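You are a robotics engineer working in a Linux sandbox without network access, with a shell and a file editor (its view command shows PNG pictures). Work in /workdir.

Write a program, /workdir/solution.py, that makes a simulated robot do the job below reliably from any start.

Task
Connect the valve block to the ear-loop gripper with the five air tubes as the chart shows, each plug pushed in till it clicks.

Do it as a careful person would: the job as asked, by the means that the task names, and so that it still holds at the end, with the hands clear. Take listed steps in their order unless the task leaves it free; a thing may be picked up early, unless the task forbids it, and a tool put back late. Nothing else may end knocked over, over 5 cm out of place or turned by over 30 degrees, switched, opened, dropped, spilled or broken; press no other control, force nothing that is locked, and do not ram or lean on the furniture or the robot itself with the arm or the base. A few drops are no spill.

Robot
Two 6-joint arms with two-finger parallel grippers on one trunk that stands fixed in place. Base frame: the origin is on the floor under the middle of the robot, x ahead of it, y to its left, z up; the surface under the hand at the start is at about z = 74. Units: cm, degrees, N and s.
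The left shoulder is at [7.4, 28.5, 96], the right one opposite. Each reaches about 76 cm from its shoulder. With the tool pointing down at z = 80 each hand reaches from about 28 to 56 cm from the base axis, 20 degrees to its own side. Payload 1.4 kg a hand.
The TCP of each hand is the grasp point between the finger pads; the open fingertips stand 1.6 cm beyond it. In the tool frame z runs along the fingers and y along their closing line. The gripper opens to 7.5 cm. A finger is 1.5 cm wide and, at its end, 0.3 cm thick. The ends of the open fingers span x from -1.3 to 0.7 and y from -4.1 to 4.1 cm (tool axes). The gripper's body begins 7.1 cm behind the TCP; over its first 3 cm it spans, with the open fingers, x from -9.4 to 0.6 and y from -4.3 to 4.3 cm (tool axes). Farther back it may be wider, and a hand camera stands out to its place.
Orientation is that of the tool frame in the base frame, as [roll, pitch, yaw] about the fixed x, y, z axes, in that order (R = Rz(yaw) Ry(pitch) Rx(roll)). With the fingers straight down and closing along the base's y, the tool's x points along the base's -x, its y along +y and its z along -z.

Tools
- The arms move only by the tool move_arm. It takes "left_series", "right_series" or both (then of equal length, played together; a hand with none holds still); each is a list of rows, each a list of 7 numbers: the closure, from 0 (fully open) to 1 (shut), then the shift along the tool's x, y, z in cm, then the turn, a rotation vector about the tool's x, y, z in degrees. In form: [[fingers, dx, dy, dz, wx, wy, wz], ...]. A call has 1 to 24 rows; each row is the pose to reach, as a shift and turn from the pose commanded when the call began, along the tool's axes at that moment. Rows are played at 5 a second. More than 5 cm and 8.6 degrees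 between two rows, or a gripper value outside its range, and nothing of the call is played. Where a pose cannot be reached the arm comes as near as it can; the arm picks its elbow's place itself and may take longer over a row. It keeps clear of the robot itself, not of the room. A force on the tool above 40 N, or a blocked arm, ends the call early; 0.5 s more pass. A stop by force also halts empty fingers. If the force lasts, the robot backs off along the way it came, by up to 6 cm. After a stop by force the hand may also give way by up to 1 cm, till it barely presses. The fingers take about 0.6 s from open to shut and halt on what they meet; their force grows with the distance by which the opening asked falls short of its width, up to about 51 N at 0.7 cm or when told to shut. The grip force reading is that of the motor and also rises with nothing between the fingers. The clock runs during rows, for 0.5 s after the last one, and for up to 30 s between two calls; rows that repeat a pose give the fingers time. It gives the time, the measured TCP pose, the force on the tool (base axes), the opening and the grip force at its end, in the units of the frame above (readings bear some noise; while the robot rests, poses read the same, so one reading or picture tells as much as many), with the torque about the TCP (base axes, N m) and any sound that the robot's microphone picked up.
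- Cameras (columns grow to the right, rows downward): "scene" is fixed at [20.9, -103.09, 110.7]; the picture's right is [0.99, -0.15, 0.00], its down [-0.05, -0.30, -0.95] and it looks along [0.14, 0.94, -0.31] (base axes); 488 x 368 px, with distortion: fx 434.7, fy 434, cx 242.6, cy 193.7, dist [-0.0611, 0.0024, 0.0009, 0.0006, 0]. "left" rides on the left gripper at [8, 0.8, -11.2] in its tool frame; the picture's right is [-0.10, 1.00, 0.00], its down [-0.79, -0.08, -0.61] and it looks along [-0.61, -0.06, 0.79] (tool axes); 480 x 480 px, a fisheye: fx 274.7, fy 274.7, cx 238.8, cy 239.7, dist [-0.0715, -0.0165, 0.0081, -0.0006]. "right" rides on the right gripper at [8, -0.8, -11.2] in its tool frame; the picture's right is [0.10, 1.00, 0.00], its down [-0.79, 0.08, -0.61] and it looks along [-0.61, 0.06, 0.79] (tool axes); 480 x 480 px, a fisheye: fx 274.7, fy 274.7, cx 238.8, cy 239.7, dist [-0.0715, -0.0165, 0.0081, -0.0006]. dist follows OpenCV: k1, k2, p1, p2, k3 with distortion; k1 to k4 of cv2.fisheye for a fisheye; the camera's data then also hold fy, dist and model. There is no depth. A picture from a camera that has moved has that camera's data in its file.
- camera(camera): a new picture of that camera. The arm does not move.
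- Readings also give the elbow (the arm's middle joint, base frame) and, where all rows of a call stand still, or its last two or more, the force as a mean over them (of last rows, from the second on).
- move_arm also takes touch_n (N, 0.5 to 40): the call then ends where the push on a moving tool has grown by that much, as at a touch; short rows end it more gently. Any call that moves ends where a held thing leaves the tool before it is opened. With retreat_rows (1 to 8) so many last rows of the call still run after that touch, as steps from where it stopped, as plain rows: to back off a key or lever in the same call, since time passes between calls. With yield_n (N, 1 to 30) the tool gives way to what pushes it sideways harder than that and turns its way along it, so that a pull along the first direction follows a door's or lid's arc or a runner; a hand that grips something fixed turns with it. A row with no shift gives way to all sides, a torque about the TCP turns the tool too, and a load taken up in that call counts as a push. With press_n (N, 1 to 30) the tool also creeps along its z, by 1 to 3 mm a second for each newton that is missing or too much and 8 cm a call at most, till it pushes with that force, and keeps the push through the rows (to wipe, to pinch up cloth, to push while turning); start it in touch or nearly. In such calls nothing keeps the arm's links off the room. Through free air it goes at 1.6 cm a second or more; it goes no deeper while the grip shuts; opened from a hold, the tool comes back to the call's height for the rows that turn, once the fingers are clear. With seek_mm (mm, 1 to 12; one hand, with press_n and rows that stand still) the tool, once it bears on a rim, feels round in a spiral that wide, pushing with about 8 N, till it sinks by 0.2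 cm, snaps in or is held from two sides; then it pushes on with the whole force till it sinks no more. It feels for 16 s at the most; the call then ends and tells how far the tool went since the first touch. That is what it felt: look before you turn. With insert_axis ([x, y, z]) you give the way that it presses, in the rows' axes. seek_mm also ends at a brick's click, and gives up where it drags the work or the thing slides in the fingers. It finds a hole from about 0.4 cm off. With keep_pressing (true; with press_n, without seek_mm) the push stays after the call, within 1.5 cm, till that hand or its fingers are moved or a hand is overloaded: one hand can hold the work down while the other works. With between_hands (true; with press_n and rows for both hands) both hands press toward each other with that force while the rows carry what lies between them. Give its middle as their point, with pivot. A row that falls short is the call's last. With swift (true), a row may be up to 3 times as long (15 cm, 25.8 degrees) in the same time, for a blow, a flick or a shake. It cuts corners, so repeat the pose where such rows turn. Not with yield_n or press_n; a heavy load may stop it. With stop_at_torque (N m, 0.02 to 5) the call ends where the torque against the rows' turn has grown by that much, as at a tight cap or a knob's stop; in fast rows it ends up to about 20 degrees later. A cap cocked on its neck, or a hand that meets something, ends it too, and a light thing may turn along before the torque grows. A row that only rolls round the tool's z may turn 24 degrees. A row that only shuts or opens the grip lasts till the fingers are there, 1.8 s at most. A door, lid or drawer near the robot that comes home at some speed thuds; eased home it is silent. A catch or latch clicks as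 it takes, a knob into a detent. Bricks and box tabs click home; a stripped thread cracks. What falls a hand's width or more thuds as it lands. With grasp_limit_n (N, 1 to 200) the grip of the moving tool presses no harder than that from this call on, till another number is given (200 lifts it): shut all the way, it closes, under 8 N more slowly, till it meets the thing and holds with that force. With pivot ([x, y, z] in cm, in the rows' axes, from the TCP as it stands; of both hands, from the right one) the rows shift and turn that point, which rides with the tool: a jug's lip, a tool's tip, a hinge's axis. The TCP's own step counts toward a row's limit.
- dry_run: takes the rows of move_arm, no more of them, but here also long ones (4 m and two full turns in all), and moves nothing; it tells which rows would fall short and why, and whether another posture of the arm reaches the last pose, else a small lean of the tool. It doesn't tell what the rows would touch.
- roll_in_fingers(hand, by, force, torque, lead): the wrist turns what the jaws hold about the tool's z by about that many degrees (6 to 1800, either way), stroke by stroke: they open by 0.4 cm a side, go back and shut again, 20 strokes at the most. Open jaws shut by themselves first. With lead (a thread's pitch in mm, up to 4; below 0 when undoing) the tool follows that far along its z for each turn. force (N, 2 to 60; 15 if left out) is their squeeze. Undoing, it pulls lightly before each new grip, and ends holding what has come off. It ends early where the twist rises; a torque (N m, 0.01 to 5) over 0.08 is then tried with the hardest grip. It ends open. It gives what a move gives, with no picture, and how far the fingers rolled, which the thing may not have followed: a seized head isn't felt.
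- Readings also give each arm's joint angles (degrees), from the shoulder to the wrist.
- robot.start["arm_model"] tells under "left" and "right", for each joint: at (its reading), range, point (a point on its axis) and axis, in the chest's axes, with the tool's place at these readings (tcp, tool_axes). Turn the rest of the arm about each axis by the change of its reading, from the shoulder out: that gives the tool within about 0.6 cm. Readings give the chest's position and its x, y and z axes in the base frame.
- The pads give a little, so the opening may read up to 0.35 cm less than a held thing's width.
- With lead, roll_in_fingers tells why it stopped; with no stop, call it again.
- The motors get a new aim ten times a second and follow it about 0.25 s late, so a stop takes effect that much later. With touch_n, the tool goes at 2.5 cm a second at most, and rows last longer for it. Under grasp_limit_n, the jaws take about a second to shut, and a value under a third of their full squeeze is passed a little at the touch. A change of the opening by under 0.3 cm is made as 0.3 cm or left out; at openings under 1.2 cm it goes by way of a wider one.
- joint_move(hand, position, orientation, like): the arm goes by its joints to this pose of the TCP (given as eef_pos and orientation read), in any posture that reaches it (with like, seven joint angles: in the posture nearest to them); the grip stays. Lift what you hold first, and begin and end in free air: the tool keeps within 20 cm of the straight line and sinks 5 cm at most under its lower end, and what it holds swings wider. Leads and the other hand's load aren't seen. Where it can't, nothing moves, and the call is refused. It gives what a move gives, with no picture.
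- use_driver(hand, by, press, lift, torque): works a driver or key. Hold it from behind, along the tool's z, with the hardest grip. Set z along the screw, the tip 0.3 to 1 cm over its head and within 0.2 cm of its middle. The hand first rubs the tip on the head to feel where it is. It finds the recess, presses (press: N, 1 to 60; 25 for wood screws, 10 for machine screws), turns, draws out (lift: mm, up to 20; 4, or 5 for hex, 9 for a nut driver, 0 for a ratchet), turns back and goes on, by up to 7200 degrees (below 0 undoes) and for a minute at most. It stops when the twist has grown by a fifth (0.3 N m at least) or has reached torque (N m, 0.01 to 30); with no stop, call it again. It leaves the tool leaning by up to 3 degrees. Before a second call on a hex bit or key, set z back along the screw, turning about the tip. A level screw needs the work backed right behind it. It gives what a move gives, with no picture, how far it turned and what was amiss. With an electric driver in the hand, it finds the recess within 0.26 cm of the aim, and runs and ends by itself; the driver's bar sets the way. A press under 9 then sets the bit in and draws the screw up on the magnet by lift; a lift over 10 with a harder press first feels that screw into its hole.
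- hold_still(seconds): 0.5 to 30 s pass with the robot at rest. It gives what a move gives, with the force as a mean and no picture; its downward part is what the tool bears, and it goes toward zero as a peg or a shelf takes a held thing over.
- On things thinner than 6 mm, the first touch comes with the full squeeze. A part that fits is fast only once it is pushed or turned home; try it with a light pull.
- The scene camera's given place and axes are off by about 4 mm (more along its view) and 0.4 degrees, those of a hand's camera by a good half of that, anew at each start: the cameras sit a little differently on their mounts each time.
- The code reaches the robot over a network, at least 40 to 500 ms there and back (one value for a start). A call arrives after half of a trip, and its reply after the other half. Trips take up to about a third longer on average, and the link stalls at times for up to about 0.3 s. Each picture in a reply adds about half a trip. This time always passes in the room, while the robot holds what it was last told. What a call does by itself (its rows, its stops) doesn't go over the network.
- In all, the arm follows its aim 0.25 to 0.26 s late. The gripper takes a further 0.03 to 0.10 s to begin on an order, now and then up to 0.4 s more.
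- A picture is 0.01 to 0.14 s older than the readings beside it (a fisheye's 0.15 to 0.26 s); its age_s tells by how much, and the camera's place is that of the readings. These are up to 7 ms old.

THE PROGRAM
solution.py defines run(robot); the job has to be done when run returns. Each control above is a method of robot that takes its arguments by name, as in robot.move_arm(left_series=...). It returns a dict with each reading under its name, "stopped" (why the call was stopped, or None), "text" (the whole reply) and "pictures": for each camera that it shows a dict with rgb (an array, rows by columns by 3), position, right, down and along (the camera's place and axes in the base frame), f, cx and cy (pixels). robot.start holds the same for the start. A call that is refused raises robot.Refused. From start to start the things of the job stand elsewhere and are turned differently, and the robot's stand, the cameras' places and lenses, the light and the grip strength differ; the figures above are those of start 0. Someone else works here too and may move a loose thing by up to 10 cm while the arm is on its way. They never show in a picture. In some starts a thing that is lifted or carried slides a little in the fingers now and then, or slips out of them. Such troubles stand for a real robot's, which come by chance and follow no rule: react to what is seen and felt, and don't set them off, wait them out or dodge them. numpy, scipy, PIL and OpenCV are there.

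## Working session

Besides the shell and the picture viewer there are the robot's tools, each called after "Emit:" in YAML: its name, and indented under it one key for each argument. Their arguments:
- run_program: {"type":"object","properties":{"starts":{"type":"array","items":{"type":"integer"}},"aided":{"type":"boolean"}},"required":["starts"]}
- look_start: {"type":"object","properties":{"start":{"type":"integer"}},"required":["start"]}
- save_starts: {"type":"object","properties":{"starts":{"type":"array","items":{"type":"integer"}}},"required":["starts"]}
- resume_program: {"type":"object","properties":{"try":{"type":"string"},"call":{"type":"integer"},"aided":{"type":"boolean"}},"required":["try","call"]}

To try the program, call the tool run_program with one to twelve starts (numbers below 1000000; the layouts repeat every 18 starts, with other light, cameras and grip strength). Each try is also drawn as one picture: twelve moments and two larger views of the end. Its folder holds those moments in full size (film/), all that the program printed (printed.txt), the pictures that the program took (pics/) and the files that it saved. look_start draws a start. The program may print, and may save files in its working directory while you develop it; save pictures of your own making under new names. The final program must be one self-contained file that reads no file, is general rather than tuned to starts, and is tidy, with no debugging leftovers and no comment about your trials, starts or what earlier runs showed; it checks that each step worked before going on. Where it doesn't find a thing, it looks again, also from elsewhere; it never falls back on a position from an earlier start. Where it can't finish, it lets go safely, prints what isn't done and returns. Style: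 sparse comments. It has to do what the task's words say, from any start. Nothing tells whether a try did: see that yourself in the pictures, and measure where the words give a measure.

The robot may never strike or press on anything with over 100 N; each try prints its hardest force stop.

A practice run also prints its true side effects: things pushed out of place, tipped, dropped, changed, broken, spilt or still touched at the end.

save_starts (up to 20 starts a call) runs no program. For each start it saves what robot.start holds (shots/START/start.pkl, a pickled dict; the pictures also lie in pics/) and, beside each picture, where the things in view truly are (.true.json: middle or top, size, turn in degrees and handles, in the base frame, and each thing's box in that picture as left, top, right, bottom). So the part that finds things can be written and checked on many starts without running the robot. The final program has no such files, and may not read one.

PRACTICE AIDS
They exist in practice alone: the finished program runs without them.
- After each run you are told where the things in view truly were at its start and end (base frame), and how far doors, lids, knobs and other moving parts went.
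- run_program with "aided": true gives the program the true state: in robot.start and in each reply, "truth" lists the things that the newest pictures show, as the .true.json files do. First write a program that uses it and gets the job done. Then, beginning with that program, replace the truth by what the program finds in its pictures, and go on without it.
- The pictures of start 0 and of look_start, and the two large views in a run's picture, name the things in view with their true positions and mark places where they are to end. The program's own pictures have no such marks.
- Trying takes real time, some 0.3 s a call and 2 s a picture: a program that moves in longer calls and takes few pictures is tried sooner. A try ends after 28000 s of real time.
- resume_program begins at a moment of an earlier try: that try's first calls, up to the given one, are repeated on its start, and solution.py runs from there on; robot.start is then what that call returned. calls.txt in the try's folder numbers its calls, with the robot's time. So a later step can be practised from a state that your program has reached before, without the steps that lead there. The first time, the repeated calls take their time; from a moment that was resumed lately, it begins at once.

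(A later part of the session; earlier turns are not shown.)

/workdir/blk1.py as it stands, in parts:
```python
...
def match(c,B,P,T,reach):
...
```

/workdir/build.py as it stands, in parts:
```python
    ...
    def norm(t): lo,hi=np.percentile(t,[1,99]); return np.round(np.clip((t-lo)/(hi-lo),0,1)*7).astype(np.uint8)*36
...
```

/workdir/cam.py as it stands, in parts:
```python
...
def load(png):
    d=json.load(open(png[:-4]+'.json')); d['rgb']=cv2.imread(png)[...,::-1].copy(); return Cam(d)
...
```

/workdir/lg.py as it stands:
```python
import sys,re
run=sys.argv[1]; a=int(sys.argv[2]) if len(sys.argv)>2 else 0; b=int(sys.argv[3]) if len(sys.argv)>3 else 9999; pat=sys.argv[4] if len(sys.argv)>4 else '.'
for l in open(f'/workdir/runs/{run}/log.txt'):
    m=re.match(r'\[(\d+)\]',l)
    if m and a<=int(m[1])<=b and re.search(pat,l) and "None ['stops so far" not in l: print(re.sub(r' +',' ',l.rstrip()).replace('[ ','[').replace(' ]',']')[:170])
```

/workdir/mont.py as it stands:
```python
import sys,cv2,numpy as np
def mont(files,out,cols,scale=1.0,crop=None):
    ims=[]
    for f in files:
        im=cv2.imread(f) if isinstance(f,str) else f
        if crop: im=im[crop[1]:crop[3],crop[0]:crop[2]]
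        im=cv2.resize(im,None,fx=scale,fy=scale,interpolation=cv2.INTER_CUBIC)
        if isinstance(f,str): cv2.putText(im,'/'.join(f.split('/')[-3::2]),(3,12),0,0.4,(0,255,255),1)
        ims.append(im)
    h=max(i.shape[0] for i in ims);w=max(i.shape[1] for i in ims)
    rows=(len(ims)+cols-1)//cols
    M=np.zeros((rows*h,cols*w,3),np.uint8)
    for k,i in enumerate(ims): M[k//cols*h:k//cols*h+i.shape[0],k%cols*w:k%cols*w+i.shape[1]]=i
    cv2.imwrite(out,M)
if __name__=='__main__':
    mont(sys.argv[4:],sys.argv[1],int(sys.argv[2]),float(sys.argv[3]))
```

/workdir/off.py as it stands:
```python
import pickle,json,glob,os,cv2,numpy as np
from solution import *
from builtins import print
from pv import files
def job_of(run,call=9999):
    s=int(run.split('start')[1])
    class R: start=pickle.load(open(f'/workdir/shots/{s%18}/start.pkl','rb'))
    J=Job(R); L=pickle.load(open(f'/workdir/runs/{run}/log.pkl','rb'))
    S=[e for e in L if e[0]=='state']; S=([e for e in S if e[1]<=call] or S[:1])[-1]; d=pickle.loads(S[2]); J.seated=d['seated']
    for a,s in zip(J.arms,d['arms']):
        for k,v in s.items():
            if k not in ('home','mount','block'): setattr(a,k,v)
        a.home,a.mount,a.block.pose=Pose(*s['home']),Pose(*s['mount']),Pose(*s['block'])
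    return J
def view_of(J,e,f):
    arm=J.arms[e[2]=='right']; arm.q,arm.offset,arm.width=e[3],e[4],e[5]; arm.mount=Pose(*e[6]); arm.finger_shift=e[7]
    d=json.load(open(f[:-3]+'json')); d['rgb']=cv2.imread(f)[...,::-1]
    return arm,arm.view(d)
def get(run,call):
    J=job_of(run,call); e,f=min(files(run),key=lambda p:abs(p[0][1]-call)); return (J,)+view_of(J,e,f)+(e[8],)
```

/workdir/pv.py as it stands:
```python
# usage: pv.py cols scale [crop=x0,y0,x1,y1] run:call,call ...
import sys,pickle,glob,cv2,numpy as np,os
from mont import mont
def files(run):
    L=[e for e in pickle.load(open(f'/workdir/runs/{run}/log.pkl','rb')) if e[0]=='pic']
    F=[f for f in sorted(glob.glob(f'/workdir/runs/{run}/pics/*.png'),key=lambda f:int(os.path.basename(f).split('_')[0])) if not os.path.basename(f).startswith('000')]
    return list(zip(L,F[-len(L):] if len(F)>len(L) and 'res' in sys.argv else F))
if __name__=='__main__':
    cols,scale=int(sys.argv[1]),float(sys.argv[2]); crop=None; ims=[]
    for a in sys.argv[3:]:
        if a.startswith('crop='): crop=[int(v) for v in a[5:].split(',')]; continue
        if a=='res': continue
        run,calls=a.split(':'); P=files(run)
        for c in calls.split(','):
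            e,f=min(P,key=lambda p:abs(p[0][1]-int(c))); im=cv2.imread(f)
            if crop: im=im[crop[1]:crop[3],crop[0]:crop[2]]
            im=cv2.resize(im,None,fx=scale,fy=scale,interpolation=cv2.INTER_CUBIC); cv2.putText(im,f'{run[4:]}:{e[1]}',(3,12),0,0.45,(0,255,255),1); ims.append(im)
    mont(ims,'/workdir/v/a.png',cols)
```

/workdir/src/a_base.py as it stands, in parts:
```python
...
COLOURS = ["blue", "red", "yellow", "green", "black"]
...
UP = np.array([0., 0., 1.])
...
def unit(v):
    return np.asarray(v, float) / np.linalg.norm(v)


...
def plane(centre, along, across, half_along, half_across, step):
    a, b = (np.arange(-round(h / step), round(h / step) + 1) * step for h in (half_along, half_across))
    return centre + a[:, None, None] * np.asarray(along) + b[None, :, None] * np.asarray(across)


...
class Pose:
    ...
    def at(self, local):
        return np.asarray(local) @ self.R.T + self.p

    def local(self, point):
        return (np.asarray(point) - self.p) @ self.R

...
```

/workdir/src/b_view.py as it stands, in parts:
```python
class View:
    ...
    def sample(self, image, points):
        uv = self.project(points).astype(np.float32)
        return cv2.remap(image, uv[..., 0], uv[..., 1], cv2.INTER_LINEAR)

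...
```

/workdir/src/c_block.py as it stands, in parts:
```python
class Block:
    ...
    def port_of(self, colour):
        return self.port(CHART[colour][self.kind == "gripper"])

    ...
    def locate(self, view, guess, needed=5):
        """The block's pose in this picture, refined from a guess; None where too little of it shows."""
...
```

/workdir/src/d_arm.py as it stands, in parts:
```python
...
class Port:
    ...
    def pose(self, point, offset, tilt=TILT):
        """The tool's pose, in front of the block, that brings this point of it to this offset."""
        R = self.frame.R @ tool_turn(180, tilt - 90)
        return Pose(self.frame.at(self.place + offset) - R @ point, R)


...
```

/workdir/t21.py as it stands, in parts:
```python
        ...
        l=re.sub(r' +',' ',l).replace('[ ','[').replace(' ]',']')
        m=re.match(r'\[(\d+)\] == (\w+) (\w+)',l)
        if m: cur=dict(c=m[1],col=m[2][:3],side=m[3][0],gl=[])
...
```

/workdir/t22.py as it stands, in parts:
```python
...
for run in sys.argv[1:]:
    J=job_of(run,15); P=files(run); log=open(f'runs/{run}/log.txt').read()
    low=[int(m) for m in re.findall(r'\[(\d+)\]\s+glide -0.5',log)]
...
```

```bash
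cd /workdir && cp -r src src_018 && cat > t23.py <<'EOF'
from off import *
import re,sys
out=[]
for r in sorted(glob.glob('runs/01[458]*')):
    run=r[5:]; J=job_of(run,20); P={e[1]:(e,f) for e,f in files(run)}; col=None; seen=False
    for l in open(r+'/log.txt'):
        l=re.sub(r' +',' ',l).replace('[ ','[').replace(' ]',']')
        m=re.match(r'\[(\d+)\] == (\w+) (\w+)',l)
        if m: col=m[2]; seen=False
        m=re.match(r'\[(\d+)\] tip \[(\S+) (\S+) (\S+)\]',l)
        if m and not seen and float(m[4])>3.5 and int(m[1]) in P:
            seen=True; arm,v=view_of(J,*P[int(m[1])]); pose=arm.block.locate(v,arm.block.pose)
            if pose is None: continue
            g=pose.at(plane(arm.block.port_of(col)+[0,0,0.1],[-1,0,0],[0,-1,0],2.0,2.0,0.05))
            out.append((run,int(m[1]),col,v.sample(v.rgb,g)))
pickle.dump(out,open('ports.pkl','wb')); print(len(out))
from mont import mont
ims=[]
for k,(run,c,col,im) in enumerate(out):
    im=np.uint8(np.clip(im[...,::-1]*1.8,0,255)).copy(); cv2.putText(im,str(k),(1,9),0,0.33,(0,255,255),1); ims.append(im)
mont(ims,'v/a.png',16)
EOF
python3 t23.py
```

```text
124
```

View /workdir/v/a.png

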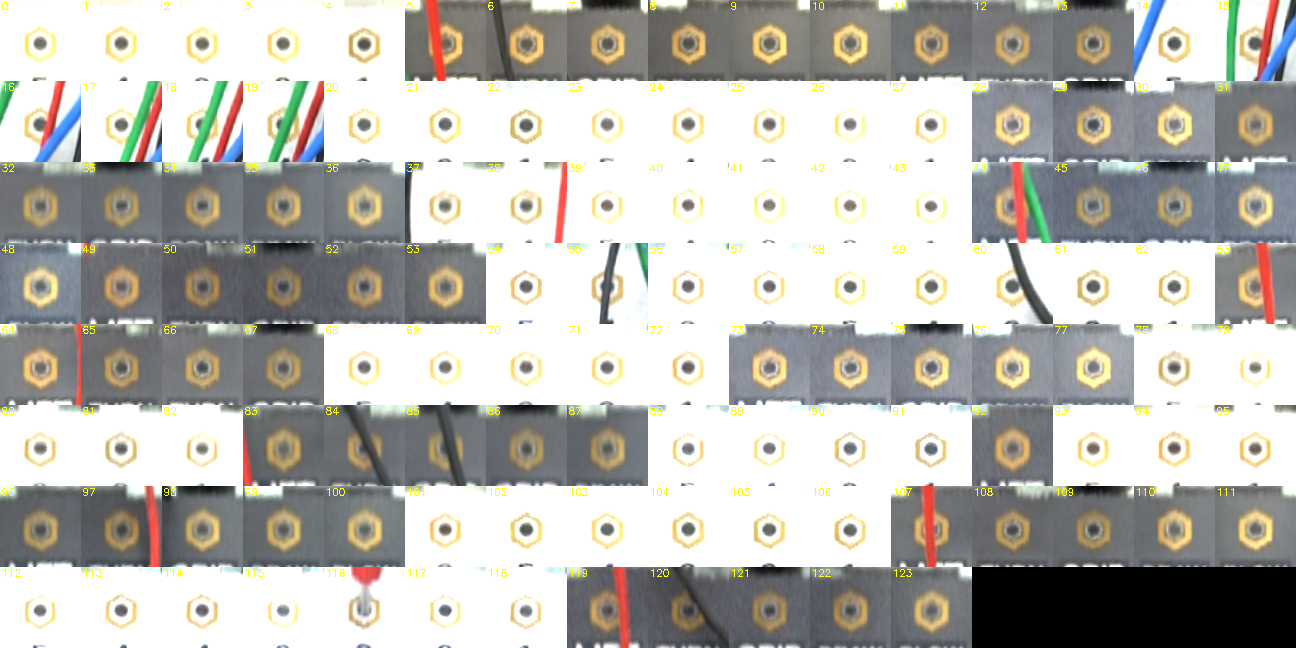

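```bash
cd /workdir && cat > t24.py <<'EOF'
from off import *
import re,sys
out=[]
for r in sorted(glob.glob('runs/01[458]*')):
    run=r[5:]; J=job_of(run,20); P={e[1]:(e,f) for e,f in files(run)}; col=None; seen=False
    for l in open(r+'/log.txt'):
        l=re.sub(r' +',' ',l).replace('[ ','[').replace(' ]',']')
        m=re.match(r'\[(\d+)\] == (\w+) (\w+)',l)
        if m: col=m[2]; seen=False
        m=re.match(r'\[(\d+)\] tip \[(\S+) (\S+) (\S+)\]',l)
        if m and not seen and float(m[4])>3.5 and int(m[1]) in P:
            seen=True; e,f=P[int(m[1])]; arm,v=view_of(J,e,f); pose=arm.block.locate(v,arm.block.pose)
            if pose is None: continue
            for c in COLOURS:
                p=arm.block.port_of(c)
                if c==col or abs(p[1]-arm.block.port_of(col)[1])>5: continue
                T=[t for t in e[8] if t['name']==c+' plug' and np.linalg.norm(np.array(t['centre'])-pose.at(p))<3.5]
                if not T: continue
                eye=pose.local(v.camera.p)-p; to=unit(eye*[1,1,0]); side=np.cross(UP,to)
                g=pose.at(plane(p+0.7*to+UP*1.0,-UP,side,2.0,1.4,0.04))
                out.append((run,int(m[1]),c,arm.side,T[0]['centre'][2],np.degrees(np.arcsin(unit(eye)[2])),v.sample(v.rgb,g)))
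pickle.dump(out,open('seated.pkl','wb')); print(len(out),[(k,o[4]) for k,o in enumerate(out) if o[4]!=78.7],np.percentile([o[5] for o in out],[0,50,100]))
from mont import mont
ims=[]
for k,o in enumerate(out):
    im=np.uint8(np.clip(o[-1][...,::-1]*1.3,0,255)).copy(); cv2.putText(im,str(k),(1,9),0,0.33,(0,255,255),1); im[75,:8]=(0,255,0); ims.append(im)
mont(ims,'v/a.png',19)
EOF
python3 t24.py
```

```text
90 [(24, 78.8), (26, 78.8), (27, 78.8), (41, 78.9), (46, 79.0), (63, 79.4), (87, 78.9)] [23.45 25.31 27.61]
```

View /workdir/v/a.png

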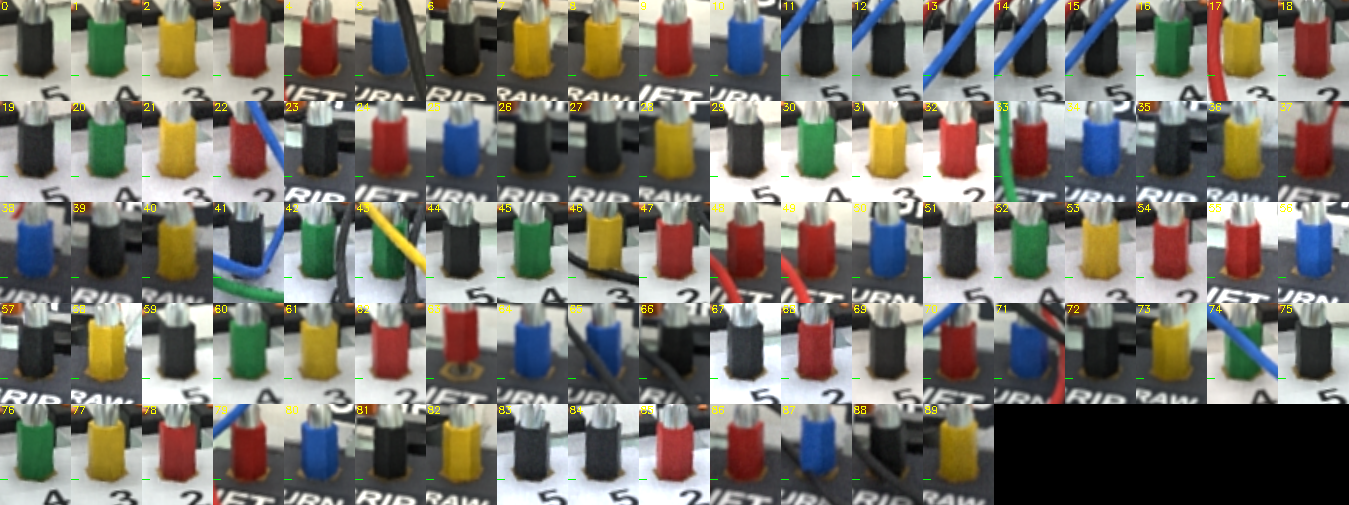

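```bash
cd /workdir && cat > t25.py <<'EOF'
import pickle,numpy as np
out=pickle.load(open('seated.pkl','rb')); R=[]
for k,o in enumerate(out):
    im=o[-1]; z=3.0-np.arange(len(im))*0.04
    strip=im[:,35-9:35+10].min(2)
    prof=np.median(strip,1)
    st=np.convolve(prof,np.r_[-np.ones(5),np.ones(5)]/5,'valid'); zz=z[:len(st)]-0.18
    m=(zz>1.85); i=np.argmax(st*m)
    R.append((round(zz[i],2),k,o[2][:3],o[4],int(st[i])))
R.sort(); print(' | '.join(' '.join(map(str,r)) for r in R))
EOF
python3 t25.py
```

```text
1.98 40 yel 78.7 51 | 2.02 23 bla 78.7 93 | 2.02 25 blu 78.7 57 | 2.02 33 red 78.7 55 | 2.02 36 yel 78.7 58 | 2.02 48 red 78.7 50 | 2.02 54 red 78.7 71 | 2.02 55 red 78.7 78 | 2.02 72 bla 78.7 57 | 2.02 73 yel 78.7 48 | 2.02 80 blu 78.7 53 | 2.02 82 yel 78.7 53 | 2.02 83 bla 78.7 69 | 2.02 84 bla 78.7 67 | 2.02 85 red 78.7 74 | 2.06 0 bla 78.7 50 | 2.06 1 gre 78.7 46 | 2.06 2 yel 78.7 51 | 2.06 3 red 78.7 51 | 2.06 4 red 78.7 45 | 2.06 6 bla 78.7 52 | 2.06 7 yel 78.7 55 | 2.06 8 yel 78.7 57 | 2.06 9 red 78.7 56 | 2.06 12 bla 78.7 32 | 2.06 13 bla 78.7 33 | 2.06 18 red 78.7 48 | 2.06 19 bla 78.7 67 | 2.06 20 gre 78.7 66 | 2.06 22 red 78.7 42 | 2.06 28 yel 78.7 49 | 2.06 31 yel 78.7 62 | 2.06 34 blu 78.7 53 | 2.06 35 bla 78.7 74 | 2.06 38 blu 78.7 49 | 2.06 39 bla 78.7 59 | 2.06 44 bla 78.7 56 | 2.06 49 red 78.7 52 | 2.06 50 blu 78.7 57 | 2.06 51 bla 78.7 69 | 2.06 53 yel 78.7 55 | 2.06 57 bla 78.7 73 | 2.06 58 yel 78.7 80 | 2.06 61 yel 78.7 49 | 2.06 62 red 78.7 69 | 2.06 64 blu 78.7 43 | 2.06 65 blu 78.7 55 | 2.06 66 bla 78.7 64 | 2.06 67 bla 78.7 63 | 2.06 69 bla 78.7 52 | 2.06 70 red 78.7 45 | 2.06 74 gre 78.7 53 | 2.06 75 bla 78.7 63 | 2.06 77 yel 78.7 44 | 2.06 79 red 78.7 47 | 2.06 86 red 78.7 57 | 2.06 88 bla 78.7 61 | 2.06 89 yel 78.7 48 | 2.1 5 blu 78.7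 48 | 2.1 10 blu 78.7 55 | 2.1 11 bla 78.7 48 | 2.1 16 gre 78.7 38 | 2.1 17 yel 78.7 49 | 2.1 21 yel 78.7 64 | 2.1 29 bla 78.7 77 | 2.1 30 gre 78.7 79 | 2.1 32 red 78.7 83 | 2.1 37 red 78.7 47 | 2.1 42 gre 78.7 62 | 2.1 45 gre 78.7 49 | 2.1 47 red 78.7 57 | 2.1 52 gre 78.7 63 | 2.1 56 blu 78.7 74 | 2.1 59 bla 78.7 66 | 2.1 60 gre 78.7 46 | 2.1 68 red 78.7 56 | 2.1 76 gre 78.7 51 | 2.1 78 red 78.7 67 | 2.1 81 bla 78.7 70 | 2.14 24 red 78.8 62 | 2.18 26 bla 78.8 60 | 2.18 27 bla 78.8 70 | 2.26 41 bla 78.9 60 | 2.3 87 blu 78.9 51 | 2.34 46 yel 79.0 40 | 2.54 43 gre 78.7 32 | 2.62 14 bla 78.7 22 | 2.62 15 bla 78.7 19 | 2.62 63 red 79.4 63 | 2.74 71 blu 78.7 35
```

```bash
cd /workdir && python3 lg.py 018_start9 203 248 | grep -v -E "foreign|pull " | cut -c1-160; python3 lg.py 018_start11 215 250 | cut -c1-160; python3 lg.py 018_start12 24 30 | cut -c1-200;  python3 lg.py 018_start12 405 416 | cut -c1-160; python3 pv.py 4 0.75 018_start11:222,224 018_start9:223,225 && echo ok
```

```text
[203] survey bla(34 -50 268) blu(29 24 80) blu(24 -33 264) gre(39 -34 292) red(33 18 82) red(33 -39 268) yel(19 16 90) yel(21 -41 270)
[203] == yellow left at [18.78 16.27] 90.0 t=300.6 real=536
[205] see [([17.69, 15.05], 88, 1.0, [2.89, -1.32])] true [18.1, 16.3, 74.7] 2.0 90
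[205] drag yellow [20.45 -12.56] 99 [9. 0.] right (45, 18, 0)
[209] glide 1.5 [0. 0.1] 0.87 err [0.41 0.01] -1.21 true [20.4, -41.3, 74.7] 2.0 90
[211] glide -0.3 [0. 0.] 0.85 err [-0.21 0.05] 0.2 true [20.4, -41.3, 74.7] 2.0 90
[212] pinched 3 0.23 [0.01 0.19 -0.2]
[221] survey bla(34 -50 266) blu(29 24 80) blu(25 -33 256) gre(39 -34 290) red(33 18 82) red(33 -39 270) yel(19 14 96) yel(22 -38 250)
[221] == yellow left at [18.75 13.81] 96.0 t=325.1 real=575
[223] see [([17.34, 12.27], 96, 1.0, [2.72, -1.99])] true [18.0, 13.7, 74.8] 9.0 90
[223] drag yellow [19.99 6.38] 107 [9. 0.] left (60, 18, 0)
[227] glide 1.5 [0. 0.15] 0.84 err [-0.12 0.45] -1.33 true [18.0, 13.7, 74.8] 9.0 90
[229] Trying again: the fingers do not get round the yellow tube
[234] survey bla(34 -50 268) blu(29 24 80) blu(25 -33 256) gre(38 -34 290) red(33 18 80) red(33 -39 270) yel(19 14 96) yel(21 -38 250)
[234] == yellow left at [18.57 13.91] 96.0 t=341.3 real=591
[236] see [([17.31, 12.32], 94, 1.0, [2.64, -1.9])] true [18.0, 13.7, 74.8] 9.0 90
[236] drag yellow [20.74 3.26] 103 [9. 0.] left (30, 18, 0)
[240] glide 1.5 [0. 0.3] 0.89 err [0.15 0.61] -1.41 true [18.0, 13.7, 74.8] 9.0 90
[242] glide -0.3 [0. 0.15] 0.87 err [-0.21 0.05] 0.33 true [18.0, 13.7, 74.8] 9.0 90
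[243] pinched 3 0.0 [-0.03 0.31 -0.45]
[244] Trying again: the fingers missed the yellow tube
[219] survey bla(33 -48 250) blu(34 21 84) blu(25 -36 266) gre(36 -31 286) red(42 -46 272) yel(19 21 152) yel(22 -26 236)
[222] survey bla(34 -48 252) blu(35 21 84) blu(25 -36 266) gre(37 -31 286) red(43 -46 270) yel(19 21 152) yel(22 -26 236)
[225] survey bla(34 -48 252) blu(35 21 84) blu(25 -36 268) gre(37 -31 286) red(32 10 76) red(43 -46 270) yel(19 21 150) yel(22 -26 236)
[225] == red left at [32.45 10.48] 76.0 t=309.3 real=442
[227] see [] true [32.4, 9.6, 74.8] -14.0 90
[227] Trying again: the red plug is not where it was
[228] pull 0 [-0.18 0.15 2.85]
[232] survey bla(33 -48 250) blu(34 21 84) blu(25 -36 268) gre(37 -31 286) red(42 -46 272) yel(19 21 152) yel(22 -26 234)
[235] survey bla(34 -48 252) blu(35 21 84) blu(25 -36 268) gre(37 -31 286) red(43 -46 270) yel(19 21 152) yel(22 -26 234)
[238] survey bla(34 -48 252) blu(35 21 84) blu(25 -36 268) gre(37 -31 286) red(32 10 70) red(43 -46 270) yel(19 21 150) yel(22 -26 234)
[238] == red left at [32.4 10.26] 70.0 t=326.0 real=460
[240] see [] true [32.4, 9.6, 74.8] -14.0 90
[240] Trying again: the red plug is not where it was
[241] pull 0 [-0.08 0.15 2.88]
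[245] survey bla(33 -48 250) blu(34 21 84) blu(25 -36 266) gre(37 -31 286) red(33 10 68) red(42 -46 270) yel(19 21 152) yel(22 -26 236)
[245] == red left at [32.69 9.96] 68.0 t=337.5 real=469
[247] see [] true [32.4, 9.6, 74.8] -14.0 90
[247] Trying again: the red plug is not where it was
[248] pull 0 [-0.11 0.26 2.86]
[24] pinched 1 0.19 [0.36 -0.07 0.02]
[27] !! stopped in row 1 (left hand): the held thing left the tool; the commanded pose is now the measured one ['stopped in row 1 (left hand): the held thing left the too
[28] Trying again: a move was stopped: stopped in row 1 (left hand): the held thing left the tool; the commanded pose is now the measured one
[29] pull 0 [-0.05 0.06 2.95]
[407] survey bla(16 -45 264) gre(38 -30 268) yel(17 -24 226)
[407] == yellow right at [16.9 -24.14] 226.0 t=530.0 real=1072
[409] see [([15.29, -22.89], 226, 0.85, [3.89, 1.61])] true [15.4, -23.5, 74.8] -45.0 90
[409] drag yellow [19.34 -21.32] -135 [9. 0.] right (-45, 18, 0)
[413] Trying again: the fingers do not get round the yellow tube
[414] pull 0 [-0.44 -0.33 3.4]
ok
```

View /workdir/v/a.png

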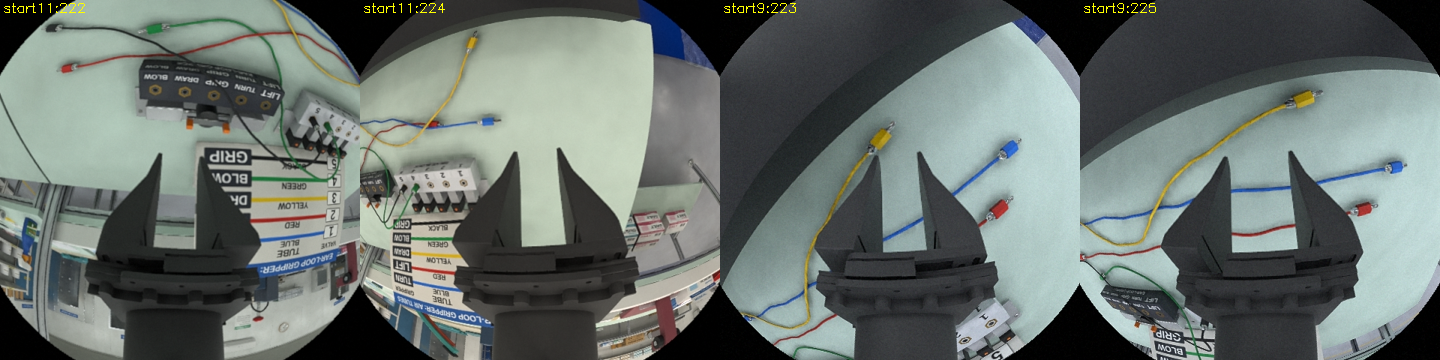

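```bash
cd /workdir && grep -h " width " runs/01[458]*/log.txt | grep -v -E "\((0|9|-9|17|-17|10|-10|18|-18), 35.0, 0\)" | sed -E 's/.*width ([0-9.]+) \[.*\] (\(.*\)).*/\2 \1/' | sort | awk '{k=$1 $2 $3; a[k]=a[k]" "$4} END{for(k in a) print k,a[k]}' | sort; grep -h "!! stopped" runs/01[458]*/log.txt | sed -E 's/.*!! stopped in row [0-9]+ \([a-z ]+\): //' | cut -c1-50 | sort | uniq -c; grep -h Trying runs/01[458]*/log.txt | sed -E 's/.*Trying again: //; s/(red|blue|green|yellow|black)/X/; s/[0-9.]+/N/g' | cut -c1-70 | sort | uniq -c | sort -rn
```

```text
(-15,18,0)  1.47
(-30,35.0,0)  1.4
(0,-18,0)  1.26
(0,0,-12)  1.38 1.46
(0,0,0)  0.0 1.26 1.43 1.44 1.46 1.48
(0,0,12)  1.44
(0,18,0)  1.22 1.27 1.27 1.39 1.39 1.39 1.41 1.43 1.44 1.44 1.44 1.45 1.45 1.45 1.45 1.45 1.46 1.46 1.46 1.46 1.46 1.46 1.46 1.46 1.46 1.47
(15,-18,0)  1.41
(15,18,0)  1.45
(15,18,12)  1.27 1.28 1.29 1.33
(180,18,0)  1.27
(30,35.0,0)  0.17 1.22 1.25
(45,18,12)  1.25
(45,35.0,24)  0.0 0.0 0.0 0.0
      8 the force on the tool passed its limit at 40 N (th
      1 the force on the tool passed its limit at 46 N (th
      2 the held thing left the tool; the commanded pose i
     30 the left hand fell short by N cm
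     24 the left arm does not reach [N N N]
     22 the fingers missed the X tube
      9 the X plug is not where it was
      9 the X plug does not find its port
      7 the right hand fell short by N cm
      6 the grip on the X plug reads N cm
      6 a move was stopped: stopped in row N (right hand): the force on the to
      4 the X plug does not click
      3 the fingers do not get round the X tube
      3 no hand reaches the X plug
      2 the fingers do not get round the X plug
      2 a move was stopped: stopped in row N (left hand): the held thing left 
      1 the X plug sits badly in the fingers
      1 the X plug does not go home
```

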